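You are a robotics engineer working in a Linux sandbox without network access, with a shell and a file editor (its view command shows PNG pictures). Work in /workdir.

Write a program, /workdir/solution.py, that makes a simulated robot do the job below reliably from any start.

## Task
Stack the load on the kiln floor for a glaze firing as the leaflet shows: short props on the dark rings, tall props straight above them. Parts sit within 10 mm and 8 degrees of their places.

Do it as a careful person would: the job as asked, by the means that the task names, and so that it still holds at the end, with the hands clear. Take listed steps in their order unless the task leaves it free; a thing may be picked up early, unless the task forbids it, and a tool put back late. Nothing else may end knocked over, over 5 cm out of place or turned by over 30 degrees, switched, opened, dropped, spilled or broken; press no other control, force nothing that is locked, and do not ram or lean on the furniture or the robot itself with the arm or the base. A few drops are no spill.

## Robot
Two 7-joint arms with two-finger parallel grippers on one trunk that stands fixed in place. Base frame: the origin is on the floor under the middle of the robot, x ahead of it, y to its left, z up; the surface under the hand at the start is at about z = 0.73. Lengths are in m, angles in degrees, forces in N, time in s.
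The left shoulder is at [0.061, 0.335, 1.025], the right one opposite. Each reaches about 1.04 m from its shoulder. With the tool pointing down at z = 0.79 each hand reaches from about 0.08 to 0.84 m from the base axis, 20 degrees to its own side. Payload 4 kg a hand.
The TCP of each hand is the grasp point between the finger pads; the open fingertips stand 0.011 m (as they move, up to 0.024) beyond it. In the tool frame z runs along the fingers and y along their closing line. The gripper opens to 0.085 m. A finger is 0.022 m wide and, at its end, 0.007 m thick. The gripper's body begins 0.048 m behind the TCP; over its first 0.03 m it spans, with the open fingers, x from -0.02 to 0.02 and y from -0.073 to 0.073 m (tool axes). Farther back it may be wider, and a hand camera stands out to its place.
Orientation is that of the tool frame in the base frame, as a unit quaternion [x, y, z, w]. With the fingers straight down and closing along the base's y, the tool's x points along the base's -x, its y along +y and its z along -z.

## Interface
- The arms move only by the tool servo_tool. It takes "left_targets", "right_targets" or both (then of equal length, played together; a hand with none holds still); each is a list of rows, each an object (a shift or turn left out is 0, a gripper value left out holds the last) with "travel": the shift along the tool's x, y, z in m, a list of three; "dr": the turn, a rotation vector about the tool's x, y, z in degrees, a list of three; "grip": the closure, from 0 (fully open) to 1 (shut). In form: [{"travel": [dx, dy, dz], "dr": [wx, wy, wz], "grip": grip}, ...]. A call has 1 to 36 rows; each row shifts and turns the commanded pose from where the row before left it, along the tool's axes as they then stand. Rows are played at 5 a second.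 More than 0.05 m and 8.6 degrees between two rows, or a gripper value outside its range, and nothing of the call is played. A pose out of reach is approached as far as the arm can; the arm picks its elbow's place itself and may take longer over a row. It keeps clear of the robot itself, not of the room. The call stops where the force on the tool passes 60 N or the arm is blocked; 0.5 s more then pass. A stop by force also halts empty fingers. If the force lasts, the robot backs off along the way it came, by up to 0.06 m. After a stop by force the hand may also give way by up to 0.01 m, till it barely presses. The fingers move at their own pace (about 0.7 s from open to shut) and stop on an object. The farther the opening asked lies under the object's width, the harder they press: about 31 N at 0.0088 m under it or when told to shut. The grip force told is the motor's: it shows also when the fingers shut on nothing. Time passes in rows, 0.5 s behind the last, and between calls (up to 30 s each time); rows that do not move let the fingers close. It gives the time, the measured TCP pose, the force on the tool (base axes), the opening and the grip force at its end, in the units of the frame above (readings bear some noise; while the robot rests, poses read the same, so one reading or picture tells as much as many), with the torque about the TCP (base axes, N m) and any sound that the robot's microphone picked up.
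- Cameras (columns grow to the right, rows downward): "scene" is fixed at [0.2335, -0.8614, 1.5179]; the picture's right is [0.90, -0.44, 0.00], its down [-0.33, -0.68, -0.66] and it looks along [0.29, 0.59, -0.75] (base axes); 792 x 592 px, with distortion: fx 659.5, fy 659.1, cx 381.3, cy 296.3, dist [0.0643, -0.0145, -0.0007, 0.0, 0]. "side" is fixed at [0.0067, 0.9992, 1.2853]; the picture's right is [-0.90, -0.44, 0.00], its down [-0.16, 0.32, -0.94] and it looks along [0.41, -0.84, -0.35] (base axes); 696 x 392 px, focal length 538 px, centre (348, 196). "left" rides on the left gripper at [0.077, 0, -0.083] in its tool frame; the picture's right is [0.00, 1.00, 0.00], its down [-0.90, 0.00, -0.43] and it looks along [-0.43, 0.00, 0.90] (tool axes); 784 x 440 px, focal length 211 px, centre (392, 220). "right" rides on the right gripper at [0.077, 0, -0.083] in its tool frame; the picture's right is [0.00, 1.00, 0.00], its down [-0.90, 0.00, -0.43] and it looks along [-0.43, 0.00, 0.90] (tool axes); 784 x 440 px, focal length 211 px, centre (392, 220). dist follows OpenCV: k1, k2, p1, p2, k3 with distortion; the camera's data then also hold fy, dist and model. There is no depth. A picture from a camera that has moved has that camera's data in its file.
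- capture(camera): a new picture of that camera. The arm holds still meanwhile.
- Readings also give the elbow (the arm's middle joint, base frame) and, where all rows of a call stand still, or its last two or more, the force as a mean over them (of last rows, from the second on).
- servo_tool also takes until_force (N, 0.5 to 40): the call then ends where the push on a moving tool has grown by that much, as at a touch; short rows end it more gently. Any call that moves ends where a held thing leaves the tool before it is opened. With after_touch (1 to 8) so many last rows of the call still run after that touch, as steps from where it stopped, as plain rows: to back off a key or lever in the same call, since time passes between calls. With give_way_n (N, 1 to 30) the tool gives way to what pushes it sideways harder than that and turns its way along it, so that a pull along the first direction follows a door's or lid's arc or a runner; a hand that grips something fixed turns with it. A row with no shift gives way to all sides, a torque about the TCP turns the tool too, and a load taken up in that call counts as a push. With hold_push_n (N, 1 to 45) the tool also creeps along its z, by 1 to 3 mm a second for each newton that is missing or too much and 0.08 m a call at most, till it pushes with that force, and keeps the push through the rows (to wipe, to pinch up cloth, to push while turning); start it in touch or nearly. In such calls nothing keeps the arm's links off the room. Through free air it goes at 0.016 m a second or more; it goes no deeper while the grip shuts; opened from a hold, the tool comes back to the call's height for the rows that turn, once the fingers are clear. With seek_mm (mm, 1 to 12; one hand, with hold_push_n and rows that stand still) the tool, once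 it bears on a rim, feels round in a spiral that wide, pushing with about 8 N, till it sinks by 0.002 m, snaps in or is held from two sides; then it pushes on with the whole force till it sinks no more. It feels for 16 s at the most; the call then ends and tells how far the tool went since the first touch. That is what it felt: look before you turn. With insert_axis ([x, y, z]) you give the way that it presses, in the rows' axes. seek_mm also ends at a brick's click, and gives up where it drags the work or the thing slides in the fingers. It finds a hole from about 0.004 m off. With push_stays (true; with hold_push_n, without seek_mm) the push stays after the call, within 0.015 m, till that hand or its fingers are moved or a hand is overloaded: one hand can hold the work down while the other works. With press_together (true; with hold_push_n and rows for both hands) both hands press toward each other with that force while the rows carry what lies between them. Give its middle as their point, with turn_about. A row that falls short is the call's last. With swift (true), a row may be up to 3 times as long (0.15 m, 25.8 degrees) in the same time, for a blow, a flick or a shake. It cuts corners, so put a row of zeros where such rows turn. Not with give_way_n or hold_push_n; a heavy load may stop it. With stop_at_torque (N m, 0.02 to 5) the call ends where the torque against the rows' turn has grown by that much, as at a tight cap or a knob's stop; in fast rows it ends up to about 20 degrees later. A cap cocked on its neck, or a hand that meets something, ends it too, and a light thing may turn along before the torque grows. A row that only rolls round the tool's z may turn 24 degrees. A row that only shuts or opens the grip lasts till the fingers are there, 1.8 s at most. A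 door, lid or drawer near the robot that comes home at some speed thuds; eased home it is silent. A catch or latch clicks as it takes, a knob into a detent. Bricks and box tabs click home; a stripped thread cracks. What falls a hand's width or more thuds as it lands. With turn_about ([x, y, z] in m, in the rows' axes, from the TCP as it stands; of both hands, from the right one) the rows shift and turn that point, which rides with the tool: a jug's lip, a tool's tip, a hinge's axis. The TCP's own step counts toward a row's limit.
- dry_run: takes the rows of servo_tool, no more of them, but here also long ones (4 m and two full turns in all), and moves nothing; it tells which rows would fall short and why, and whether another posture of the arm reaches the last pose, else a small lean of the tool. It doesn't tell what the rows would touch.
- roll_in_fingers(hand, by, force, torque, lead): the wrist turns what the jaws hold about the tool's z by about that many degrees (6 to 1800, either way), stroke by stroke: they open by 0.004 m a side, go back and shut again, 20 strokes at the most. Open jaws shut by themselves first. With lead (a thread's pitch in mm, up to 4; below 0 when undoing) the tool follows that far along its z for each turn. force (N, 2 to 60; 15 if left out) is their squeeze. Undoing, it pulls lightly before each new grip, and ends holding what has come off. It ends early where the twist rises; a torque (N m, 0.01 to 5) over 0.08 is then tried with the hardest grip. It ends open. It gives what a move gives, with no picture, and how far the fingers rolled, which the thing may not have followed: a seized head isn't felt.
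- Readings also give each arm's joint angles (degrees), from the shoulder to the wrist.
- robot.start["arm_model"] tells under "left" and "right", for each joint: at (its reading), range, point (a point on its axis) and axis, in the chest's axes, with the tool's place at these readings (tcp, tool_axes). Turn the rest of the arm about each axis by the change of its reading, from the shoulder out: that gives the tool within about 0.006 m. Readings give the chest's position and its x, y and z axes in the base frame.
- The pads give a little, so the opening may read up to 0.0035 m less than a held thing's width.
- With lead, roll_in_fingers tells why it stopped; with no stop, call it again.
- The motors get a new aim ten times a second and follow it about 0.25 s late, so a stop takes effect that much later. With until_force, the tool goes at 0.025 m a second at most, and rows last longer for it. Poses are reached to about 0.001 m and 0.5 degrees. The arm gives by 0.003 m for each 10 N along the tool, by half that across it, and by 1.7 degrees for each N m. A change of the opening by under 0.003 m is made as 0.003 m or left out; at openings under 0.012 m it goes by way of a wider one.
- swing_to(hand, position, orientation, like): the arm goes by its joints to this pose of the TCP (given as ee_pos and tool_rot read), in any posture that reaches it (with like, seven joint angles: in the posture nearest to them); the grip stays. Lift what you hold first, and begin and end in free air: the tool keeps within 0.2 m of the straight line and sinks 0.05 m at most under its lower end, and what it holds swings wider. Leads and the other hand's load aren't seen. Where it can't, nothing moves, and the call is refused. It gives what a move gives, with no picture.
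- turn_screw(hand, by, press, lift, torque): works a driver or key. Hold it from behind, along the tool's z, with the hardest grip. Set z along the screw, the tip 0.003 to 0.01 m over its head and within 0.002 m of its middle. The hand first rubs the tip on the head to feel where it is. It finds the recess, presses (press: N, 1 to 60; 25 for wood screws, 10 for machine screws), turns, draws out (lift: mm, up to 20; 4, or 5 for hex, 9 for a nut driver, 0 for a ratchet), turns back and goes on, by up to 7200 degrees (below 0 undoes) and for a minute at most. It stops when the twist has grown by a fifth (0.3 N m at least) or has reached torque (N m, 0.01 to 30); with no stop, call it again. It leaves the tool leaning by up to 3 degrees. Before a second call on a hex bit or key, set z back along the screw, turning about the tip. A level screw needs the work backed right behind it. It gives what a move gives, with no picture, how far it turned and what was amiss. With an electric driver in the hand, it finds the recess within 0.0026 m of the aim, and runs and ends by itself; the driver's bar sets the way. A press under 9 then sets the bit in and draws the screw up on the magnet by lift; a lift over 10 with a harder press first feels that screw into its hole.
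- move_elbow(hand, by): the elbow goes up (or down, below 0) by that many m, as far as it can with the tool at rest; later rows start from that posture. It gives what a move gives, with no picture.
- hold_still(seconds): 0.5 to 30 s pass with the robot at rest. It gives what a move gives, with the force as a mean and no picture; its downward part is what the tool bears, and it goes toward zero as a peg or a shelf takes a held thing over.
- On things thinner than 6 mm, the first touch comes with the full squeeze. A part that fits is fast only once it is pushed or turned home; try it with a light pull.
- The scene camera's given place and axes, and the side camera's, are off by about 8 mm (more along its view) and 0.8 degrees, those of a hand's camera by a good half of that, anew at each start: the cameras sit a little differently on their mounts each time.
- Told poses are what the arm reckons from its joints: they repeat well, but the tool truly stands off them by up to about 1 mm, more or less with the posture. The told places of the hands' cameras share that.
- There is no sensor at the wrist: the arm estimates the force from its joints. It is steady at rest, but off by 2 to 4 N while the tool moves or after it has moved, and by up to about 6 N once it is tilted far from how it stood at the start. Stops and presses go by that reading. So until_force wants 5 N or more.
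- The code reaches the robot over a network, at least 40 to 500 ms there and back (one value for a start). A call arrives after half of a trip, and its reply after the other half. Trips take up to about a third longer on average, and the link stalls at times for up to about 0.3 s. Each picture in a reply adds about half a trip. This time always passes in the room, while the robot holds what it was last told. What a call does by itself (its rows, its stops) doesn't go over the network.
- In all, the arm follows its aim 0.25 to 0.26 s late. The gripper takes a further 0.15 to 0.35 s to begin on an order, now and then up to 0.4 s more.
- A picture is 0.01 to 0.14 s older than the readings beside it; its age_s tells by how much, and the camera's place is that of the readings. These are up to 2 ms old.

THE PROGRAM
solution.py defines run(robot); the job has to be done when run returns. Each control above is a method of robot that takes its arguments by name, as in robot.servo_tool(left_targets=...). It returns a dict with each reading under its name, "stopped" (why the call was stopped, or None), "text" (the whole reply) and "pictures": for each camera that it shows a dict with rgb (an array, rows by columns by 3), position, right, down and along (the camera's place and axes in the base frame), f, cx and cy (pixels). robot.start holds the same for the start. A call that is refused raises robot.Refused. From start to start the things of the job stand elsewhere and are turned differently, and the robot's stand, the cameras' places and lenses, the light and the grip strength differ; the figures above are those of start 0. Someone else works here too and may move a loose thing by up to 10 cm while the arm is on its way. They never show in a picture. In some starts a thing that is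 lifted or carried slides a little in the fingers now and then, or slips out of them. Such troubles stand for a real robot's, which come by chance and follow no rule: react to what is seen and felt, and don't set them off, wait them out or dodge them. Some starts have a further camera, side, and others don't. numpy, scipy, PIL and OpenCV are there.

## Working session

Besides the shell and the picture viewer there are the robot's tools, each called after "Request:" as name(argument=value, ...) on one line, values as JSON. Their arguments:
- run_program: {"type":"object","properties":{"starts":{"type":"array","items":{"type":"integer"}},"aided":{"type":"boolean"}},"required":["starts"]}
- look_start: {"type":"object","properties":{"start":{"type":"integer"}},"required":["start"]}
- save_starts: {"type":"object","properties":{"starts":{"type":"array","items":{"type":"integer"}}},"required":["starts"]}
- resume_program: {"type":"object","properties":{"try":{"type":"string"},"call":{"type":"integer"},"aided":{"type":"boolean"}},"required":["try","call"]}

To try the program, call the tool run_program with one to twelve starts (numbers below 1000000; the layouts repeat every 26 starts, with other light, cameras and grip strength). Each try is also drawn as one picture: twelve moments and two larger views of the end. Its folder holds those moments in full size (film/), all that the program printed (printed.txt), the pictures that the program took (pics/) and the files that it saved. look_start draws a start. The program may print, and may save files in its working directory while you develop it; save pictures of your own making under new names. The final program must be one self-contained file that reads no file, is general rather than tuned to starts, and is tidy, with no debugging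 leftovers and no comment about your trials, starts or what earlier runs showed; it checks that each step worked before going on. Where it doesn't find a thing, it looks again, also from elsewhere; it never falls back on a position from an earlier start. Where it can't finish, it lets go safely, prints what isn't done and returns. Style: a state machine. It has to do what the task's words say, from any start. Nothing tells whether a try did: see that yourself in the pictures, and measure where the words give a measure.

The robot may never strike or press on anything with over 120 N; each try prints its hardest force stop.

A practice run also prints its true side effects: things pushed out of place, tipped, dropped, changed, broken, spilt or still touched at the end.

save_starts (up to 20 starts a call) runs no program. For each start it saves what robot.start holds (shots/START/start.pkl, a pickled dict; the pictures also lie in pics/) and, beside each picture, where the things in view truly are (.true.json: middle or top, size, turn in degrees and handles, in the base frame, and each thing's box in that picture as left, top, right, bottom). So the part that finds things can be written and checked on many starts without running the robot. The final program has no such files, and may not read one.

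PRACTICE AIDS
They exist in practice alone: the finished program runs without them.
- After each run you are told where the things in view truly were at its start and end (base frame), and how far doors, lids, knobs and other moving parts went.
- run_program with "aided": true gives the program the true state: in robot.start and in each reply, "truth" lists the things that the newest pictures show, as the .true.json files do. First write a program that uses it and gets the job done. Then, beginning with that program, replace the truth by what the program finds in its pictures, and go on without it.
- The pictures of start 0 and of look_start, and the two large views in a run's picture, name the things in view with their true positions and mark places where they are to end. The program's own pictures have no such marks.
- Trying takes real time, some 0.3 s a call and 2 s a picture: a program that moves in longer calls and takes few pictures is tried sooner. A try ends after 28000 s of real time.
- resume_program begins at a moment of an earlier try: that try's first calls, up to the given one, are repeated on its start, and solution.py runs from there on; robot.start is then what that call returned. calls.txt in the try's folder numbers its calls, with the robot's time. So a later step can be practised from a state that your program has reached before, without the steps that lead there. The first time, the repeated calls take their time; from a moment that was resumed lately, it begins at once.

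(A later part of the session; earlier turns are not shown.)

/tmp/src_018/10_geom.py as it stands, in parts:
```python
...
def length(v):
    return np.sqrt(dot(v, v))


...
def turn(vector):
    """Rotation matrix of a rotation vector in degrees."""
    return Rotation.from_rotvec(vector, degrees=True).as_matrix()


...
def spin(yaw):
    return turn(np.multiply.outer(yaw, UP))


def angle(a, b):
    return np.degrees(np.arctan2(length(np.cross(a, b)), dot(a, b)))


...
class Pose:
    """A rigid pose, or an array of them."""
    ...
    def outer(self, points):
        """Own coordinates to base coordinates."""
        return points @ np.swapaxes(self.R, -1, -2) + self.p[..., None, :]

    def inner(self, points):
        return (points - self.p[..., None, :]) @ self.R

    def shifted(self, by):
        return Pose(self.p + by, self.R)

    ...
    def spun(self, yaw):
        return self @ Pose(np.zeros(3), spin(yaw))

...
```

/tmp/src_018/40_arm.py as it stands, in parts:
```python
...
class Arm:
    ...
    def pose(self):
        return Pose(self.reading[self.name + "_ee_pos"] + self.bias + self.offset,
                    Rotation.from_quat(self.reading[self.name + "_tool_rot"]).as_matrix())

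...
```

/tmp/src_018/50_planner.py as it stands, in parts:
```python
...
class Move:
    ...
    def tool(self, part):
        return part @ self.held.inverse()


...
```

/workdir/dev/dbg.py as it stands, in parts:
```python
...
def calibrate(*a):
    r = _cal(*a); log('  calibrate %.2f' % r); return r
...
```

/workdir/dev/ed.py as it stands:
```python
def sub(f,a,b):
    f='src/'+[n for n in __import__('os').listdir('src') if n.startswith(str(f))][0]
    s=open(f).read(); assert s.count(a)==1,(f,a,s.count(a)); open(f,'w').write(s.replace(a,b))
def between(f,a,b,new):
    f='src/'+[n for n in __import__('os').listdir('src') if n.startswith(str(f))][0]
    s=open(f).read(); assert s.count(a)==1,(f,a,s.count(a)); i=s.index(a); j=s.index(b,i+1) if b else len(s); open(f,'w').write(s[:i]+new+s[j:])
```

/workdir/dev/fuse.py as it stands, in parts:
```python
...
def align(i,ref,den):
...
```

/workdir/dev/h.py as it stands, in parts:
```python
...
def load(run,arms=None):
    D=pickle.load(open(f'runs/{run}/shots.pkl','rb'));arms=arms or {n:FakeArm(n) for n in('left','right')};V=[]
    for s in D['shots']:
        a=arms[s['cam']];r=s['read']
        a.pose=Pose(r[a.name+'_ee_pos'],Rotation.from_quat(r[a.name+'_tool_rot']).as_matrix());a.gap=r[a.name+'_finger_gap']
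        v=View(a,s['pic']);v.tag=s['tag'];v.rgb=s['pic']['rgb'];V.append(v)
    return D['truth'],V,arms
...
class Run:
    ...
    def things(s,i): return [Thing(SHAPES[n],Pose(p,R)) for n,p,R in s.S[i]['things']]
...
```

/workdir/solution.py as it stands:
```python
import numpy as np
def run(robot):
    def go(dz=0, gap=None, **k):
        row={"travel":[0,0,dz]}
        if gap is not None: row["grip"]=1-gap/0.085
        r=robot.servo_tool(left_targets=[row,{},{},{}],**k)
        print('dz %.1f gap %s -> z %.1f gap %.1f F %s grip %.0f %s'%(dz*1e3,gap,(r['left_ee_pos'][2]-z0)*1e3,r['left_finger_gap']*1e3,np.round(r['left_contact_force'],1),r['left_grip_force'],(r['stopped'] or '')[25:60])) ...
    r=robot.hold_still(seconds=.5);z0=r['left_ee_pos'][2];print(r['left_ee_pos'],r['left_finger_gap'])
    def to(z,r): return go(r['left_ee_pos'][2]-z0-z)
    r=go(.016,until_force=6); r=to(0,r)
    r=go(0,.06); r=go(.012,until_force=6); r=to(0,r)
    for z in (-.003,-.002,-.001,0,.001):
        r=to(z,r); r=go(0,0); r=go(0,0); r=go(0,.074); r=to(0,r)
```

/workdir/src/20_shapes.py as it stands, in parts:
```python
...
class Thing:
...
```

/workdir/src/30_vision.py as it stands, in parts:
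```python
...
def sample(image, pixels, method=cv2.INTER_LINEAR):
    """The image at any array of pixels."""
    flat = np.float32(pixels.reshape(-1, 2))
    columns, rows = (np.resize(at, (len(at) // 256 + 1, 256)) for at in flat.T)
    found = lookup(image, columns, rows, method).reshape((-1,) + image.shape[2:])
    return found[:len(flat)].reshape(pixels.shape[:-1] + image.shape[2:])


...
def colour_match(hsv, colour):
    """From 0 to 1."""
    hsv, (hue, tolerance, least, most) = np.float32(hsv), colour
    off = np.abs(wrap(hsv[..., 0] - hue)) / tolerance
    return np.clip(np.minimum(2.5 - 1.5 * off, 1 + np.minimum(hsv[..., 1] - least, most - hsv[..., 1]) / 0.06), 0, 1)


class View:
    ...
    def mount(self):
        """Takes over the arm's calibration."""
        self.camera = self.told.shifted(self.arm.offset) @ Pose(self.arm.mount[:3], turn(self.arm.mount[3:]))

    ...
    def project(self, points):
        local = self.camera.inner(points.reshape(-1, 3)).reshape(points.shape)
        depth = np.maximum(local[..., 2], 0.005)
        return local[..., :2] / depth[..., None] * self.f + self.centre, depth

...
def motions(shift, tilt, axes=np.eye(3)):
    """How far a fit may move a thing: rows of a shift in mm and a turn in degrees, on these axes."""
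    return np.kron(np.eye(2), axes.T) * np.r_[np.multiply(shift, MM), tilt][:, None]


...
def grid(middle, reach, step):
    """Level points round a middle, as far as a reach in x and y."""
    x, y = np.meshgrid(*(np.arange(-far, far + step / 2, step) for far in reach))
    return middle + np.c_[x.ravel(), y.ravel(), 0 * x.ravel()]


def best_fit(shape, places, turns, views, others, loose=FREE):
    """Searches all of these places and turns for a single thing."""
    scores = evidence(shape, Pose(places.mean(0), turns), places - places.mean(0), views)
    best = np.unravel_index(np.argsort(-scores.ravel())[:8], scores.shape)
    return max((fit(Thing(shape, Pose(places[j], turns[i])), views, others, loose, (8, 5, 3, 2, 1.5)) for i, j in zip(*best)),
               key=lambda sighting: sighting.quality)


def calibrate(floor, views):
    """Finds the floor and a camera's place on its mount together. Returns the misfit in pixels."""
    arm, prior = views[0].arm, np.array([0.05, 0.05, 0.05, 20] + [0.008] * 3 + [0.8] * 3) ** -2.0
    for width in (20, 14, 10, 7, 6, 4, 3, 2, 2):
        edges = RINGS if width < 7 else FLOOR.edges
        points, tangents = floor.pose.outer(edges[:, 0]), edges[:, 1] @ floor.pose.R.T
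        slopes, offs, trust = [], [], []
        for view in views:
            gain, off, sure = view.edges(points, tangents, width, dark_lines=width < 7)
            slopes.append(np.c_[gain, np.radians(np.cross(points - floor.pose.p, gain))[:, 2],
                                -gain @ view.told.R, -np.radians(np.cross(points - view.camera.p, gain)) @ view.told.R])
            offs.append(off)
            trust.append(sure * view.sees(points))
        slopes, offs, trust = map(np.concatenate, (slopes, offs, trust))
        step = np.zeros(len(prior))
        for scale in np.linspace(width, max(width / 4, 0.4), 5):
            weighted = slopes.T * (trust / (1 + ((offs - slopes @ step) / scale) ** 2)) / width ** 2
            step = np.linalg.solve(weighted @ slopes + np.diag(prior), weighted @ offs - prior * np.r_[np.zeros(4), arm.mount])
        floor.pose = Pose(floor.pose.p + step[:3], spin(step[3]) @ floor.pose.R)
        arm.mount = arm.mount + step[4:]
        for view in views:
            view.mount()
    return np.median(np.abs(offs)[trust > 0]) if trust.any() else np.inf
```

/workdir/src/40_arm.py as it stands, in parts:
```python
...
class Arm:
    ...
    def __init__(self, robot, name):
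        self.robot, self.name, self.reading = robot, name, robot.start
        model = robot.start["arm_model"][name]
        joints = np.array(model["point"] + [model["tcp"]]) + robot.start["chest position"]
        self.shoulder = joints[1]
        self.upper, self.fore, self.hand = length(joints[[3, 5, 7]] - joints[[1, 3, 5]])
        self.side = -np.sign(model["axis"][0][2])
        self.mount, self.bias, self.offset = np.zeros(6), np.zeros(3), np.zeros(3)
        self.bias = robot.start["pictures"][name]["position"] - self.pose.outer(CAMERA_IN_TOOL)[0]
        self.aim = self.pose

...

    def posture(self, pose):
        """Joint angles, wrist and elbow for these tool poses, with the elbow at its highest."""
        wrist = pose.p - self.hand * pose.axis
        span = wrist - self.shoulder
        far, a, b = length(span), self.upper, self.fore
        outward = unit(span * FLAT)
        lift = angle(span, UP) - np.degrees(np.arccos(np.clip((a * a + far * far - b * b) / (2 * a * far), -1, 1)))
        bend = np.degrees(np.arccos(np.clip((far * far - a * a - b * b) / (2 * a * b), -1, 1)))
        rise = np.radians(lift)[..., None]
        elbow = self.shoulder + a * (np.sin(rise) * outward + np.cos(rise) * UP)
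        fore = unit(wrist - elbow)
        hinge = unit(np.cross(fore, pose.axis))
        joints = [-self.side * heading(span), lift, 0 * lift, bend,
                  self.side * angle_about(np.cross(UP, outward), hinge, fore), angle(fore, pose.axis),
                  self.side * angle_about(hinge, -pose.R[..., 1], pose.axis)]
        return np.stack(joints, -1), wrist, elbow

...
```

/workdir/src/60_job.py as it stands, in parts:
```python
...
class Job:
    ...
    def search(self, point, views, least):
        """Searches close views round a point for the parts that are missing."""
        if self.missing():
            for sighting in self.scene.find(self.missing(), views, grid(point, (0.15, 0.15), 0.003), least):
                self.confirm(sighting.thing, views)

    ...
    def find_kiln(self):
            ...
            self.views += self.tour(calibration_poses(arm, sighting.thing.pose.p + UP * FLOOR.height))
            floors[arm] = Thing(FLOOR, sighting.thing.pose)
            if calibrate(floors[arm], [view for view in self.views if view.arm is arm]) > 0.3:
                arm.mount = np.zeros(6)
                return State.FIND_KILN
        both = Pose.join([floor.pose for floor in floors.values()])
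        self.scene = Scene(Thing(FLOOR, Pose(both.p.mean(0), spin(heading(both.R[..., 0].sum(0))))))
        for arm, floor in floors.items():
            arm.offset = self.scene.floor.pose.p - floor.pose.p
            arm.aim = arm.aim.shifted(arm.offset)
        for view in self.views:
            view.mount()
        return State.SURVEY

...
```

Request:
resume_program(try="021_start69", call=387, aided=true)

```text
start 69: the program ran to its end; ended at 808 s after 31 calls; force stops 0; side effects: kiln cookie is still touched; picture: runs/022_start69/film.png
truly, at the start (base frame, m): kiln floor middle [0.413, 0.05, 0.761], turned -90.0 degrees; short kiln prop middle [0.212, 0.403, 0.76], turned 119.0 degrees; short kiln prop middle [0.27, 0.37, 0.76], turned -146.0 degrees; short kiln prop middle [0.25, 0.29, 0.76], turned -90.0 degrees; vented kiln batt middle [0.455, 0.305, 0.751], turned -90.0 degrees; tall kiln prop middle [0.338, -0.399, 0.761], turned 134.0 degrees; tall kiln prop middle [0.257, -0.407, 0.761], turned 170.0 degrees; tall kiln prop middle [0.411, -0.404, 0.761], turned -94.0 degrees; vented kiln batt middle [0.455, -0.205, 0.751], turned -90.0 degrees; salt dish middle [0.318, 0.429, 0.752], turned 76.0 degrees; small tumbler middle [0.33, -0.305, 0.764], turned -90.0 degrees; salt dish middle [0.391, 0.43, 0.752], turned 77.0 degrees; small tumbler middle [0.35, -0.239, 0.764], turned 125.0 degrees; cone pack middle [0.225, 0.233, 0.756], turned -31.0 degrees; egg cup middle [0.347, -0.158, 0.76], turned -97.0 degrees; little jar middle [0.33, 0.24, 0.76], turned -90.0 degrees
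truly, at the end (base frame, m): kiln floor middle [0.413, 0.05, 0.761], turned -90.0 degrees; short kiln prop middle [0.467, 0.05, 0.805], turned -1.0 degrees; short kiln prop middle [0.374, -0.016, 0.805], turned 48.0 degrees; short kiln prop middle [0.373, 0.116, 0.805], turned 78.0 degrees; vented kiln batt middle [0.419, 0.05, 0.901], turned -90.0 degrees; tall kiln prop middle [0.374, 0.114, 0.866], turned -122.0 degrees; tall kiln prop middle [0.469, 0.05, 0.866], turned 125.0 degrees; tall kiln prop middle [0.373, -0.016, 0.866], turned 100.0 degrees; vented kiln batt middle [0.421, 0.05, 0.83], turned -90.0 degrees; salt dish middle [0.449, -0.007, 0.797], turned 121.0 degrees; small tumbler middle [0.45, -0.008, 0.86], turned -165.0 degrees; salt dish middle [0.449, 0.106, 0.797], turned 45.0 degrees; small tumbler middle [0.45, 0.107, 0.86], turned 18.0 degrees; cone pack middle [0.379, 0.05, 0.801], turned -90.0 degrees; egg cup middle [0.378, 0.05, 0.856], turned -37.0 degrees; little jar middle [0.33, 0.24, 0.76], turned -90.0 degrees
[0.2445, -0.26, 0.767] 0.0744
dz 16.0 gap None -> z -13.7 gap 74.4 F [0.1 2.1 4.4] grip 1 
dz -13.7 gap None -> z -2.0 gap 74.4 F [ 1.1  0.3 -0.4] grip 0 
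dz 0.0 gap 0.06 -> z -2.0 gap 60.4 F [ 1.1  0.4 -0.4] grip 0 
dz 12.0 gap None -> z -9.8 gap 60.4 F [0.7 0.8 1.5] grip 0 nd): the force on the tool changed 
dz -9.8 gap None -> z -0.1 gap 60.4 F [ 0.3  0.9 -0.1] grip 0 
dz 2.9 gap None -> z -2.9 gap 60.4 F [0.8 0.6 1.5] grip 0 
dz 0.0 gap 0 -> z -2.6 gap 49.2 F [0.5 0.5 1.4] grip 37 
dz 0.0 gap 0 -> z -2.6 gap 49.2 F [0.6 0.6 1.5] grip 37 
dz 0.0 gap 0.074 -> z -2.6 gap 74.0 F [0.3 0.8 1.3] grip 0 
dz -2.6 gap None -> z -0.9 gap 74.0 F [0.4 1.5 0.8] grip 0 
dz 1.1 gap None -> z -1.9 gap 74.0 F [0.5 1.2 1.1] grip 0 
dz 0.0 gap 0 -> z -1.7 gap 49.2 F [0.4 1.  1.3] grip 37 
dz 0.0 gap 0 -> z -1.7 gap 49.2 F [0.3 1.1 1.1] grip 37 
dz 0.0 gap 0.074 -> z -1.7 gap 74.0 F [0.4 1.3 1.1] grip 0 
dz -1.7 gap None -> z 0.3 gap 74.0 F [0.1 0.9 0.8] grip 0 
dz 1.3 gap None -> z -0.7 gap 74.0 F [0.2 0.6 1.2] grip 0 
dz 0.0 gap 0 -> z -0.5 gap 49.2 F [0.2 0.5 1.2] grip 37 
dz 0.0 gap 0 -> z -0.5 gap 49.2 F [0.2 0.6 1.3] grip 37 
dz 0.0 gap 0.074 -> z -0.5 gap 74.0 F [0.2 0.4 1.2] grip 0 
dz -0.5 gap None -> z -0.5 gap 74.0 F [0.2 0.6 1.2] grip 0 
dz -0.5 gap None -> z -0.5 gap 74.0 F [0.1 0.4 1.2] grip 0 
dz 0.0 gap 0 -> z 5.5 gap 0.0 F [0.1 1.3 1. ] grip 27 nd): the held thing left the tool; 
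dz 0.0 gap 0 -> z 5.5 gap 0.0 F [0.  0.9 0.4] grip 27 
dz 0.0 gap 0.074 -> z 5.8 gap 74.4 F [-0.4  1.4 -0.2] grip 0 
dz 5.8 gap None -> z -0.2 gap 74.4 F [1.1 0.7 0.5] grip 0 
dz -1.2 gap None -> z 0.9 gap 74.4 F [0.5 1.1 0.2] grip 0 
dz 0.0 gap 0 -> z 5.2 gap 0.0 F [-0.1  1.8  6.3] grip 27 
dz 0.0 gap 0 -> z 5.2 gap 0.0 F [-0.2  1.9  6.4] grip 27 
dz 0.0 gap 0.074 -> z 5.5 gap 74.4 F [-0.2  0.5 -0.3] grip 0 
dz 5.5 gap None -> z -4.3 gap 74.8 F [0.4 0.2 1.5] grip 0
```

Request:
save_starts(starts=[69,68,112,62,64,66])

```text
shots/69: start.pkl, pics/000_scene.true.json, pics/000_right.true.json, pics/000_left.true.json, pics/000_side.true.json
shots/68: start.pkl, pics/000_scene.true.json, pics/000_right.true.json, pics/000_left.true.json, pics/000_side.true.json
shots/112: start.pkl, pics/000_scene.true.json, pics/000_right.true.json, pics/000_left.true.json, pics/000_side.true.json
shots/62: start.pkl, pics/000_scene.true.json, pics/000_right.true.json, pics/000_left.true.json, pics/000_side.true.json
shots/64: start.pkl, pics/000_scene.true.json, pics/000_right.true.json, pics/000_left.true.json, pics/000_side.true.json
shots/66: start.pkl, pics/000_scene.true.json, pics/000_right.true.json, pics/000_left.true.json, pics/000_side.true.json
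```

```bash
cd /workdir && cat > dev/t14.py <<'E'
exec(open('dev/h.py').read())
for d in sorted(glob.glob('shots/*/start.pkl'),key=lambda s:int(s.split('/')[1])):
    s=pickle.load(open(d,'rb'));o=d.split('/')[1]
    for n in('left','right'):
        P=Pose(s[n+'_ee_pos'],Rotation.from_quat(s[n+'_tool_rot']).as_matrix());p=s['pictures'][n]
        o+='  %s f %.0f tilt %.0f'%(((P.inner(np.array(p['position'])[None])[0]-CAMERA_IN_TOOL)*1e3).round(1),p['f'],angle(P.axis,-UP))
    print(o)
E
python3 dev/t14.py
```

```text
0  [0.8 0.1 0.3] f 211 tilt 0  [ 0.2 -1.3 -0.7] f 211 tilt 0
1  [0.4 0.4 0.2] f 211 tilt 0  [ 0.5 -1.1 -0.9] f 211 tilt 0
2  [ 0.9 -0.3  0.2] f 211 tilt 0  [-0.1 -1.6 -0.9] f 211 tilt 0
3  [1.1 0.2 0.6] f 211 tilt 0  [ 0.1 -1.6 -0.9] f 211 tilt 0
4  [-0.1 -1.   0.4] f 211 tilt 0  [-1.7  0.1 -1.1] f 211 tilt 0
5  [ 0.8 -0.5  0.3] f 211 tilt 0  [-0.7 -1.7 -1.1] f 211 tilt 0
6  [-1.1 -0.3  0.2] f 211 tilt 0  [-0.5  1.8 -1.2] f 211 tilt 0
7  [-0.3 -0.6  0.1] f 211 tilt 0  [-1.5  0.1 -0.7] f 211 tilt 0
8  [ 0.1 -0.7  0.6] f 211 tilt 0  [-1.7 -0.9 -0.6] f 211 tilt 0
9  [0.8 0.2 0.3] f 211 tilt 0  [ 0.3 -1.1 -0.3] f 211 tilt 0
10  [-0.3  0.9  0.4] f 211 tilt 0  [ 1.4  0.5 -1.1] f 211 tilt 0
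11  [-0.3 -1.2  0.2] f 211 tilt 0  [-2.3  0.3 -0.9] f 211 tilt 0
12  [ 0.5 -0.6  0.2] f 211 tilt 0  [-1.1 -0.9 -0.7] f 211 tilt 0
13  [0.7 0.3 0.2] f 211 tilt 0  [ 0.7 -1.2 -0.2] f 211 tilt 0
14  [0.3 0.7 0.1] f 211 tilt 0  [ 1.  -0.7 -0.7] f 211 tilt 0
15  [ 0.  -0.6  0.3] f 211 tilt 0  [-1.6 -0.1 -0.8] f 211 tilt 0
16  [ 0.5 -0.2  0.3] f 211 tilt 0  [-0.5 -1.3 -0.9] f 211 tilt 0
17  [-0.7 -0.1  0.2] f 211 tilt 0  [-0.2  1.3 -0.7] f 211 tilt 0
18  [0.6 0.8 0.6] f 211 tilt 0  [ 2.9 -0.8 -0.3] f 211 tilt 0
19  [-0.3 -0.7  0.4] f 211 tilt 0  [-1.7  0.3 -0.5] f 211 tilt 0
20  [-0.5  0.6  0.6] f 211 tilt 0  [ 0.5  1.  -1.2] f 211 tilt 0
21  [-1.   0.2  0.3] f 211 tilt 0  [-0.2  1.9 -1.2] f 211 tilt 0
22  [-0.3 -0.6  0.7] f 211 tilt 0  [-1.5  0.6 -0.5] f 211 tilt 0
23  [-0.3 -1.   0.3] f 211 tilt 0  [-1.7  0.4 -1. ] f 211 tilt 0
24  [0.7 0.3 0. ] f 211 tilt 0  [ 0.5 -1.4 -1.2] f 211 tilt 0
25  [ 0.6 -1.   0.3] f 211 tilt 0  [-1.5 -0.9 -0.6] f 211 tilt 0
26  [-0.7 -0.3  0.4] f 211 tilt 0  [-0.3  1.5 -0.8] f 211 tilt 0
27  [0.  1.2 0.2] f 211 tilt 0  [ 2.   0.  -1.1] f 211 tilt 0
28  [ 0.  -0.9  0.1] f 211 tilt 0  [-1.  -0.3 -0.5] f 211 tilt 0
29  [0.5 0.1 0.5] f 211 tilt 0  [ 0.7 -1.  -0.7] f 211 tilt 0
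30  [-0.7 -0.5  0.1] f 211 tilt 0  [-1.5  0.9 -0.5] f 211 tilt 0
31  [-0.3 -1.1  0.6] f 211 tilt 0  [-1.9 -0.1 -0.9] f 211 tilt 0
32  [-0.4  0.6  0.1] f 211 tilt 0  [ 1.4  0.5 -0.6] f 211 tilt 0
33  [ 0.6 -0.6  0.2] f 211 tilt 0  [-1.1 -1.4 -0.5] f 211 tilt 0
34  [ 0.6 -0.1  0.4] f 211 tilt 0  [-0.7 -2.  -1. ] f 211 tilt 0
35  [-0.8  0.6  0.2] f 211 tilt 0  [ 1.   1.6 -0.8] f 211 tilt 0
36  [ 0.8 -0.6  0.2] f 211 tilt 0  [-0.7 -1.8 -0.9] f 211 tilt 0
37  [0.4 0.4 0.2] f 211 tilt 0  [ 1.5 -0.2 -0.7] f 211 tilt 0
38  [-0.3 -0.6  0.3] f 211 tilt 0  [-0.9  0.8 -0.6] f 211 tilt 0
39  [ 0.9 -0.2  0.6] f 211 tilt 0  [-0.3 -1.7 -0.8] f 211 tilt 0
62  [-0.9 -0.1  0.5] f 211 tilt 0  [-0.6  1.6 -1. ] f 211 tilt 0
64  [-1.1  0.3  0.3] f 211 tilt 0  [-0.4  2.1 -1. ] f 211 tilt 0
66  [ 0.5 -0.6  0.4] f 211 tilt 0  [-1.2 -0.1 -0.9] f 211 tilt 0
68  [ 1.  -0.5  0.5] f 211 tilt 0  [-0.7 -2.  -1. ] f 211 tilt 0
69  [-3.2  0.7  5.2] f 211 tilt 0  [ 1.3  1.5 -0.9] f 211 tilt 0
112  [ 1.1 -0.3  0.2] f 211 tilt 0  [-0.5 -1.9 -1.1] f 211 tilt 0
```

```bash
cd /workdir && cat > dev/t15.py <<'E'
exec(open('dev/h.py').read())
for run in ['021_start69','021_start68','021_start62','021_start64','020_start112']:
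    R=Run(run)
    for n in('left','right'):
        o=run+' '+n
        for S in([s for s in R.S if s['cam']==n and s['state']=='find_kiln'],[s for s in R.S if s['cam']==n]):
            A=np.vstack([np.c_[np.eye(3),s['tool'][1]] for s in S]);y=np.concatenate([s['pic']['position']-(s['tool'][0]-s['offset'])-s['tool'][1]@CAMERA_IN_TOOL for s in S])
            x=np.linalg.lstsq(A,y,rcond=None)[0];o+=' | %d db %s c %s res %.2f'%(len(S),(x[:3]*1e3).round(1),(x[3:]*1e3).round(1),np.abs(A@x-y).max()*1e3)
        print(o)
E
python3 dev/t15.py
```

```text
021_start69 left | 5 db [-2.6 -0.1  4.8] c [-2.2 -0.1  4.9] res 0.42 | 102 db [-2.5  0.1  5. ] c [-2.4 -0.   5. ] res 0.51
021_start69 right | 4 db [-0.3 -0.2 -0.5] c [-0.3  0.2 -0.4] res 0.52 | 120 db [-0.  -0.2  0. ] c [-0.  0. -0.] res 1.08
021_start68 left | 5 db [0.1 0.2 0.1] c [-0.1 -0.2 -0.1] res 0.18 | 74 db [0.2 0.2 0.3] c [ 0.  -0.   0.1] res 0.50
021_start68 right | 4 db [-0.2  0.2 -0.3] c [ 0.  -0.1 -0.1] res 0.18 | 128 db [-0.2  0.3 -0.1] c [ 0. -0. -0.] res 0.64
021_start62 left | 5 db [ 0.1 -0.2  0.1] c [-0.1  0.  -0. ] res 0.35 | 79 db [ 0.1 -0.1  0.2] c [-0.1  0.  -0. ] res 0.69
021_start62 right | 4 db [-0.1  0.2 -0.2] c [ 0.1 -0.1 -0.2] res 0.40 | 132 db [-0.   0.2 -0.1] c [-0.  0. -0.] res 0.58
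021_start64 left | 5 db [-0.1 -0.2 -0. ] c [ 0.  -0.1  0.1] res 0.43 | 53 db [-0.1 -0.3 -0. ] c [-0. -0.  0.] res 0.56
021_start64 right | 4 db [-0.  -0.2 -0. ] c [-0.1 -0.2 -0. ] res 0.15 | 139 db [-0.2 -0.2 -0.1] c [-0.1 -0.  -0.1] res 0.56
020_start112 left | 5 db [0.2 0.1 0.3] c [0.  0.  0.3] res 0.26 | 114 db [ 0.2  0.1 -0. ] c [-0.  -0.   0.1] res 0.57
020_start112 right | 4 db [-0.1  0.   0.4] c [0.1 0.2 0.5] res 0.28 | 37 db [-0.2  0.1 -0. ] c [-0.  -0.   0.1] res 0.40
```

```bash
cd /workdir && python3 - <<'E'
exec(open('dev/ed.py').read())
sub(40,'''        self.bias = robot.start["pictures"][name]["position"] - self.pose.outer(CAMERA_IN_TOOL)[0]
''','')
sub(40,'''    def posture(self, pose):''','''    def align(self, views, offset):
        """Finds the bias from views with the tool turned in several ways, and adds to the offset."""
        slopes = np.vstack([np.c_[np.eye(3), view.tool.R] for view in views])
        apart = np.concatenate([view.told.p + self.offset - view.tool.p for view in views])
        bias = np.linalg.lstsq(slopes, apart, rcond=1e-3)[0][:3]
        self.bias, self.offset, self.aim = self.bias + bias, self.offset + offset, self.aim.shifted(bias + offset)

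    def posture(self, pose):''')
sub(60,'''            arm.offset = self.scene.floor.pose.p - floor.pose.p
            arm.aim = arm.aim.shifted(arm.offset)
''','''            arm.align([view for view in self.views if view.arm is arm], self.scene.floor.pose.p - floor.pose.p)
''')
E
cat > dev/t16.py <<'E'
exec(open('dev/h.py').read())
rng=np.random.default_rng(0)
for run in ['021_start69','021_start68','021_start66']:
  R=Run(run);ids=[i for i,s in enumerate(R.S) if s['state']=='find_kiln' and s['cam']=='left'];a=R.arms['left'];m0=a.mount.copy();F=R.things(len(R.S)-1)[1]
  V=[R.view(i) for i in ids];told=[v.camera for v in V];o=run
  for e in ([0,0,.02,0,0,0],[0,0,-.02,0,0,0],[0,0,.03,0,0,0],[0,0,-.03,0,0,0],[.01,.01,.015,1,-1,1],[-.01,.01,-.015,-1,-1,1],[.014,0,0,0,1.5,0],[0,-.014,0,1.5,0,1.5]):
    a.mount=np.zeros(6);a.offset=np.zeros(3)
    for v,t in zip(V,told): v.told=t@Pose(e[:3],turn(e[3:]));v.mount()
    view=V[0];places=grid(np.array([0.5,0,0.739]),(0.2,0.3),0.007)
    pale=cv2.blur(colour_match(view.hsv,FLOOR.colour),(61,61));places=places[sample(pale,view.project(places+UP*FLOOR.height)[0])>0.8]
    s=best_fit(FLOOR,places,spin(np.arange(0.0,360,5)),[view],[],motions((15,15,15),(0,0,10)));f=Thing(FLOOR,s.thing.pose)
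    r=calibrate(f,V);o+='\n  %s first %.2f misfit %.2f err %s'%(e,s.edges,r,((f.pose.p-F.pose.p)*1e3).round(1))
  print(o)
E
python3 dev/t16.py
```

```text
021_start69
  [0, 0, 0.02, 0, 0, 0] first 0.83 misfit 0.06 err [ 0.  0. -0.]
  [0, 0, -0.02, 0, 0, 0] first 0.83 misfit 0.07 err [-0.   0.   0.2]
  [0, 0, 0.03, 0, 0, 0] first 0.83 misfit 0.06 err [ 0.   0.  -0.1]
  [0, 0, -0.03, 0, 0, 0] first 0.83 misfit 0.27 err [-5.3 -0.7 25.8]
  [0.01, 0.01, 0.015, 1, -1, 1] first 0.84 misfit 0.09 err [0.  0.1 0.2]
  [-0.01, 0.01, -0.015, -1, -1, 1] first 0.85 misfit 0.89 err [-9.4 13.6 26.6]
  [0.014, 0, 0, 0, 1.5, 0] first 0.85 misfit 0.53 err [  4.4 -19.8  -1.2]
  [0, -0.014, 0, 1.5, 0, 1.5] first 0.82 misfit 0.72 err [23.8  1.5 -4.9]
021_start68
  [0, 0, 0.02, 0, 0, 0] first 0.84 misfit 0.11 err [ 0.1  0.  -0.1]
  [0, 0, -0.02, 0, 0, 0] first 0.84 misfit 0.10 err [-0.   0.   0.2]
  [0, 0, 0.03, 0, 0, 0] first 0.84 misfit 0.11 err [ 0.1  0.  -0.1]
  [0, 0, -0.03, 0, 0, 0] first 0.84 misfit 0.31 err [-5.7 -0.5 26.8]
  [0.01, 0.01, 0.015, 1, -1, 1] first 0.84 misfit 0.14 err [0.1 0.1 0.1]
  [-0.01, 0.01, -0.015, -1, -1, 1] first 0.85 misfit 0.54 err [-14.1  16.3   5.2]
  [0.014, 0, 0, 0, 1.5, 0] first 0.85 misfit 0.53 err [  1.8 -17.   -0.6]
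  [0, -0.014, 0, 1.5, 0, 1.5] first 0.82 misfit 0.55 err [18.3 -5.3 -6.7]
021_start66
  [0, 0, 0.02, 0, 0, 0] first 0.82 misfit 0.09 err [ 0.  -0.  -0.1]
  [0, 0, -0.02, 0, 0, 0] first 0.82 misfit 0.10 err [ 0.  -0.   0.1]
  [0, 0, 0.03, 0, 0, 0] first 0.82 misfit 0.09 err [ 0.   0.  -0.2]
  [0, 0, -0.03, 0, 0, 0] first 0.82 misfit 0.10 err [ 0.  -0.   0.1]
  [0.01, 0.01, 0.015, 1, -1, 1] first 0.83 misfit 0.12 err [0.1 0.1 0.1]
  [-0.01, 0.01, -0.015, -1, -1, 1] first 0.80 misfit 0.39 err [-5.9 12.2  5.6]
  [0.014, 0, 0, 0, 1.5, 0] first 0.84 misfit 0.71 err [  4.1 -25.6  -3.6]
  [0, -0.014, 0, 1.5, 0, 1.5] first 0.83 misfit 0.79 err [22.1 -1.8 -5.2]
```

```bash
cd /workdir && grep -h "^  floor" runs/0{16,17,18,20,21}_*/log.txt | python3 -c "
import sys,re,numpy as np
M=[]
for l in sys.stdin:
    M+=eval(re.search(r'\[\[.*\]\]',l).group(0))
M=np.array(M);print(len(M),M.mean(0).round(1),M.std(0).round(1),np.abs(M).max(0));print(np.sort(M[:,2]))"; grep -h "calibrate" runs/0{16,17,18,20,21}_*/log.txt | sort | uniq -c | tr '\n' ' '
```

```text
80 [-0.1 -0.1 -0.1 -0.   0.   0. ] [2.8 2.6 5.6 0.2 0.2 0.1] [ 7.5  6.1 16.3  0.7  0.5  0.5]
[-16.3 -11.1 -10.4 -10.1  -8.4  -8.3  -7.7  -6.7  -6.7  -5.9  -5.9  -5.8
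  -5.6  -5.4  -5.3  -5.3  -4.8  -4.7  -4.4  -4.3  -4.3  -4.   -3.9  -3.7
  -3.1  -2.9  -2.8  -2.6  -2.4  -2.3  -1.9  -1.9  -1.6  -1.6  -1.5  -1.3
  -1.1  -0.6  -0.6  -0.1   0.1   0.6   0.7   0.8   1.2   1.3   1.4   1.5
   1.7   1.7   1.8   2.2   2.4   2.6   2.7   2.8   2.9   3.    3.2   3.6
   3.7   4.    4.1   4.2   4.7   4.9   5.1   5.1   5.6   5.6   5.9   6.
   7.    9.4   9.5   9.8  10.3  10.6  11.   11.4]
      9   calibrate 0.06      12   calibrate 0.07      21   calibrate 0.08      12   calibrate 0.09      14   calibrate 0.10       7   calibrate 0.11       4   calibrate 0.12       1   calibrate 0.13 
```

```bash
cd /workdir && cat > dev/t16.py <<'E'
exec(open('dev/h.py').read())
rng=np.random.default_rng(0);bad=n=0
for run in ['021_start69','021_start68','021_start66','021_start62']:
  R=Run(run);ids=[i for i,s in enumerate(R.S) if s['state']=='find_kiln' and s['cam']=='left'];a=R.arms['left'];m0=a.mount.copy();F=R.things(len(R.S)-1)[1]
  V=[R.view(i) for i in ids];told=[v.camera for v in V]
  for k in range(20):
    e=rng.normal(size=6)*[.0028,.0028,.0056,.22,.22,.15]*2.5
    a.mount=np.zeros(6);a.offset=np.zeros(3)
    for v,t in zip(V,told): v.told=t@Pose(e[:3],turn(e[3:]));v.mount()
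    view=V[0];s=best_fit(FLOOR,grid(F.pose.p,(.05,.05),.007),F.pose.spun(np.array([-2.,3])).R,[view],[],motions((15,15,15),(0,0,10)));f=Thing(FLOOR,s.thing.pose)
    r=calibrate(f,V);n+=1
    if length(f.pose.p-F.pose.p)>.001: bad+=1;print(run,(e*[1e3,1e3,1e3,1,1,1]).round(1),'first %.2f misfit %.2f err %s'%(s.edges,r,((f.pose.p-F.pose.p)*1e3).round(1)))
print(bad,n)
E
python3 dev/t16.py; sed -i 's/for width in (20, 14, 10, 7, 6, 4, 3, 2, 2)/for width in (40, 28, 20, 14, 10, 7, 6, 4, 3, 2, 2)/' src/30_vision.py; python3 dev/t16.py
```

```text
021_start69 [-16.3  -1.5 -17.4  -0.4  -0.3  -0.1] first 0.84 misfit 0.42 err [-5.5  9.9 26.5]
021_start69 [ 9.4  5.5  3.7 -0.2  0.8  0.7] first 0.84 misfit 0.50 err [ -0.8 -13.7   2.4]
021_start69 [12.6  9.2  5.  -0.7 -0.   0.2] first 0.84 misfit 0.67 err [-10.1 -13.4   6. ]
021_start69 [-9.   2.8  6.   0.4 -0.7 -0.2] first 0.84 misfit 0.39 err [ 0.4 12.6 -0.3]
021_start69 [11.1  9.2  8.9 -1.2  0.   0.3] first 0.84 misfit 0.62 err [-13.3 -11.8   7.1]
021_start69 [-15.8   2.7  -8.1   0.1  -0.    0.1] first 0.84 misfit 0.39 err [ 1.6 12.9 -0.5]
021_start68 [-10.    1.8  -8.   -0.6  -0.6   0.1] first 0.85 misfit 0.41 err [-0.2 12.1 -1.5]
021_start68 [-16.6   8.6   4.8   0.2   0.2   0.1] first 0.84 misfit 0.37 err [-7.8 10.   1.9]
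021_start68 [  2.2  -2.5 -26.6  -0.1  -0.4   0.4] first 0.84 misfit 0.26 err [-6.   0.4 26.2]
021_start68 [11.5  6.4 14.9  0.   0.5  0.1] first 0.84 misfit 0.60 err [ -1.7 -13.6   1. ]
021_start68 [  4.3  -1.1 -20.6   0.6  -1.1  -0.1] first 0.84 misfit 0.27 err [ 8.2 -1.7 16.7]
021_start68 [-3.3  9.7  4.9 -0.3 -1.1 -0.5] first 0.85 misfit 0.46 err [-10.4   7.1   3.2]
021_start68 [ -0.1  -3.9 -12.1   1.7  -0.   -0.8] first 0.82 misfit 0.68 err [13.8 -0.5 -0.4]
021_start68 [ -8.8  -8.3 -24.8  -0.5  -1.7  -0.4] first 0.85 misfit 0.86 err [-5.6 13.6 35.2]
021_start66 [ 19.3   7.3 -10.9  -0.7  -0.5  -0. ] first 0.80 misfit 0.40 err [  3.6 -12.2  -1.9]
021_start66 [ -1.5  -3.7 -41.1   0.1  -0.6  -0.4] first 0.81 misfit 0.36 err [-8.6 11.6 41.8]
021_start66 [ 8.4  4.5  7.8 -2.1  0.1 -0. ] first 0.79 misfit 0.88 err [-11.8 -14.    1.8]
021_start66 [ 11.8   4.4 -21.4   1.1  -0.2  -0.3] first 0.83 misfit 0.29 err [ 4.5  0.6 10.5]
021_start62 [-9.6 14.  13.3 -0.2 -0.5 -0.4] first 0.82 misfit 0.47 err [-14.3  13.5   6.3]
021_start62 [-10.1  14.8 -18.8   0.5  -0.6   0.4] first 0.81 misfit 0.25 err [-4.3  7.6 27.2]
021_start62 [ -2.1  -2.4 -35.1  -0.5  -0.1   0.6] first 0.82 misfit 0.26 err [-6.4 -0.3 27. ]
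21 80
021_start69 [-16.3  -1.5 -17.4  -0.4  -0.3  -0.1] first 0.84 misfit 0.48 err [-5.4 10.  26.7]
021_start69 [11.1  9.2  8.9 -1.2  0.   0.3] first 0.84 misfit 0.74 err [-13.3 -11.7   7.1]
021_start68 [11.5  6.4 14.9  0.   0.5  0.1] first 0.84 misfit 0.56 err [ -1.  -13.9   0.9]
021_start68 [ -0.1  -3.9 -12.1   1.7  -0.   -0.8] first 0.82 misfit 0.57 err [13.1 -2.5 -2. ]
021_start68 [ -8.8  -8.3 -24.8  -0.5  -1.7  -0.4] first 0.85 misfit 0.48 err [-5.5 12.5 33.5]
021_start66 [ -1.5  -3.7 -41.1   0.1  -0.6  -0.4] first 0.81 misfit 1.15 err [-1.4  5.  64.8]
021_start62 [ -2.1  -2.4 -35.1  -0.5  -0.1   0.6] first 0.82 misfit 0.28 err [-6.5 -0.3 27.2]
7 80
```

```bash
cd /workdir; ls; cat build.sh; wc -l src/*.py; cat dev/dbg.py
```

```text
__pycache__
build.sh
dev
pics
runs
shots
solution.py
src
start0
view
#!/bin/sh
cd /workdir; cat src/[1-6]*.py > solution.py
[ "$1" = dbg ] && cat dev/dbg.py >> solution.py
python3 -m py_compile solution.py && wc -l solution.py
  139 src/10_geom.py
  217 src/20_shapes.py
  263 src/30_vision.py
  236 src/35_scene.py
  152 src/40_arm.py
  213 src/50_planner.py
  547 src/60_job.py
 1767 total


import pickle, time, traceback
LOG = []; SHOTS = []; J = None; TRUTH = []
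NAME = {'short kiln prop': SHORT_PROP, 'tall kiln prop': TALL_PROP, 'vented kiln batt': BATT, 'salt dish': DISH, 'small tumbler': TUMBLER, 'cone pack': CONE_PACK, 'egg cup': EGG_CUP, 'little jar': JAR}
def log(*a): LOG.append(' '.join(str(x) for x in a))
def mm(v): return str(np.round(np.array(v) * 1e3, 1).tolist()).replace(' ', '')
def terr(t):
    c = [q for q in TRUTH if NAME.get(q['name']) is t.shape]
    if not c: return ''
    q = min(c, key=lambda q: length(t.middle - q['centre']))
    s = ' err' + mm(t.middle - q['centre']) + ' tilt %.0f/%s' % (t.tilt, q['tilt'])
    if t.shape.period: s += ' dyaw %.1f' % wrap(heading(t.pose.R[:, 0]) - q['yaw'], t.shape.period)
    return s
class Spy:
    def __init__(s, r): s.r = r; s.start = r.start; s.Refused = r.Refused; s.n = 0; s.t = 0; s.pics = 0
    def __getattr__(s, name):
        def call(**k):
            s.n += 1
            out = getattr(s.r, name)(**k); s.t = out.get('t', s.t)
            if name == 'capture':
                s.pics += 1; TRUTH[:] = out.get('truth') or []
                a = J.arm; sc = J.scene
                SHOTS.append(dict(n=s.n, cam=a.name, state=J.now, tool=(a.pose.p, a.pose.R), gap=a.gap, mount=a.mount.copy(), offset=a.offset.copy(), truth=list(TRUTH),
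                                  pic={k: v for k, v in out['pictures'][a.name].items() if k != 'rgb'},
                                  things=[(t.shape.name, t.pose.p, t.pose.R) for t in sc.things()] if sc else [], clutter=np.float16(sc.clutter) if sc else None,
                                  focus=sc.things().index(J.move.thing) if J.move and J.move.thing in sc.things() else None,
                                  held=(J.move.held.p, J.move.held.R) if J.move else None))
                log('    pic', len(SHOTS) - 1, 'call', s.n)
            elif name == 'dry_run':
                if 'fall short' in out['text']: log('    dry:', out['text'][:200].replace('\n', ' '))
            elif out.get('stopped') or 'out of reach' in out['text'] or 'sound' in out['text'].lower() or 'heard' in out['text'].lower():
                log('    call', s.n, name, 'stopped:', out.get('stopped'), '|', [l for l in out['text'].split('\n') if not l.startswith(('left_', 'right_', 'chest', 't:'))])
            return out
        return call
_fit = fit; DEPTH = [0]
def fit(thing, views, others, *a, **k):
    s = _fit(thing, views, others, *a, **k)
    caller = __import__('sys')._getframe(1).f_code.co_name
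    if caller == '<genexpr>' and __import__('sys')._getframe(2).f_code.co_name == 'review' and a[0] is FREE: caller = 'review'
    if caller in ('recheck', 'review', 'grasp', 'measure_hold') or (caller == '<genexpr>' and __import__('sys')._getframe(2).f_code.co_name == 'confirm') or caller == 'set_down':
        if caller != 'recheck' or thing is J.move.thing or (s.shown > .6 and s.quality < .45):
            log('      fit', caller, thing.shape.name, 'q %.2f/%.2f shown %.1f' % (s.edges, s.colour, s.shown), 'moved', mm(s.thing.middle - thing.middle), '%.1f' % s.thing.pose.twist_to(thing.pose), terr(s.thing))
    return s
def wrapstate(name):
    f = getattr(Job, name)
    def g(self):
        self.now = name; t0 = time.process_time(); log('%s t=%.0f call %d' % (name.upper(), self.robot.t, self.robot.n))
        try: r = f(self)
        except (Halted, Stuck) as e: log('  !!', type(e).__name__, e); raise
        except Exception: log('  !!', traceback.format_exc()); raise
        m = self.move
        if name == 'choose' and r in (State.APPROACH, State.CHOOSE):
            a, b = m.tool(m.pick.part), m.tool(m.place.part)
            log('  plan', m.thing.shape.name, mm(m.thing.middle), 'tilt %.0f' % m.thing.tilt, m.arm.name, 'VIA' * int(length(m.place.part.p - self.goal(self.slot).p) > .005), mm(m.place.part.p), 'cost %.1f+%.1f lean %.0f/%.0f open %.0f/%.0f ease %.0f/%.0f' % (m.pick.cost, m.place.cost, angle(a.axis, -UP), angle(b.axis, -UP), (m.pick.opening - m.width) * 1e3, (m.place.opening - m.width) * 1e3, m.arm.ease(a), m.arm.ease(b)))
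        if name in ('grasp', 'carry'): log('  gap %.1f of %.1f' % (self.arm.gap * 1e3, m.width * 1e3), 'q', self.arm.joints.round().tolist())
        if name == 'find_kiln' and self.scene: log('  floor', mm(self.scene.floor.pose.p), heading(self.scene.floor.pose.R[:, 0]).round(1), [(a.mount * [1e3, 1e3, 1e3, 1, 1, 1]).round(1).tolist() for a in self.arms], mm(self.arms[0].offset))
        if name in ('survey', 'inspect') and self.missing(): log('  missing', [s.name for s in self.missing()])
        if time.process_time() - t0 > 4: log('  cpu %.0f' % (time.process_time() - t0))
        return r
    setattr(Job, name, g)
for st in State:
    if st is not State.DONE: wrapstate(st.name.lower())
_grip = Arm.grip
def grip(self, gap):
    a = self.pose; _grip(self, gap); b = self.pose
    if J.move:
        m = J.move; want = m.tool(m.pick.part if gap == 0 else m.place.part)
        log('  grip %.0f off plan' % (gap * 1e3), mm((a.p - want.p) @ want.R), '%.1f' % a.twist_to(want), 'then', mm((b.p - a.p) @ a.R), '%.1f' % a.twist_to(b))
Arm.grip = grip
_mh = Job.measure_hold
def measure_hold(self):
    m = self.move; e = Thing(m.thing.shape, self.arm.pose @ m.held); h = m.held
    v = _mh(self)
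    log('  hold expected' + terr(e), '| change', mm(m.thing.middle - e.middle), '%.0f' % h.twist_to(m.held), '| now' + terr(m.thing))
    return v
Job.measure_hold = measure_hold
DROPS = {}; NDROPS = 2
_follow = Arm.follow
def follow(self, path, gap=None, **o):
    if J.now == 'carry' and DROPS:
        J.carries = getattr(J, 'carries', 0) + 1
        if J.carries in DROPS:
            _follow(self, path[:max(1, int(len(path) * DROPS[J.carries]))]); self.grip(self.gap + .012); self.grip(0); log('  TEST DROP', J.move.thing.shape.name, mm(self.pose.p)); print('test drop', J.move.thing.shape.name)
            raise Halted('test drop')
    try: _follow(self, path, gap, **o)
    except Halted:
        g = Pose.join([path])[-1]; log('  short by', mm(self.pose.p - g.p), '%.1f' % self.pose.twist_to(g), self.joints.round().tolist(), [l for l in self.reading['text'].split('\n') if not l.startswith(('left_', 'right_', 'chest', 't:'))], 'force', self.reading[self.name + '_contact_force']); raise
Arm.follow = follow
_cal = calibrate
def calibrate(*a):
    r = _cal(*a); log('  calibrate %.2f' % r); return r
def run(robot):
    global J
    t0 = time.time(); J = Job(Spy(robot))
    rng = np.random.default_rng(int(robot.start['pictures']['left']['rgb'][::9, ::9].sum()))
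    for k in rng.choice(np.arange(1, 21), NDROPS, replace=False): DROPS[int(k)] = rng.uniform(.15, 1)
    try: J.run()
    except Exception: log(traceback.format_exc()); print(traceback.format_exc()[-600:])
    finally:
        if J.scene:
            for s in LOAD:
                t = J.part_in(s, .02)
                if t: log('END', s.shape.name, mm(J.scene.floor.pose.R.T @ (t.pose.p - J.goal(s).p)), '%.1f' % t.tilt)
        print('t %.0f calls %d pics %d real %.0f cpu %.0f mem %d' % (J.robot.t, J.robot.n, J.robot.pics, time.time() - t0, time.process_time(), __import__('resource').getrusage(0).ru_maxrss // 1024))
        open('log.txt', 'w').write('\n'.join(LOG) + '\n'); pickle.dump(SHOTS, open('shots.pkl', 'wb'))
```

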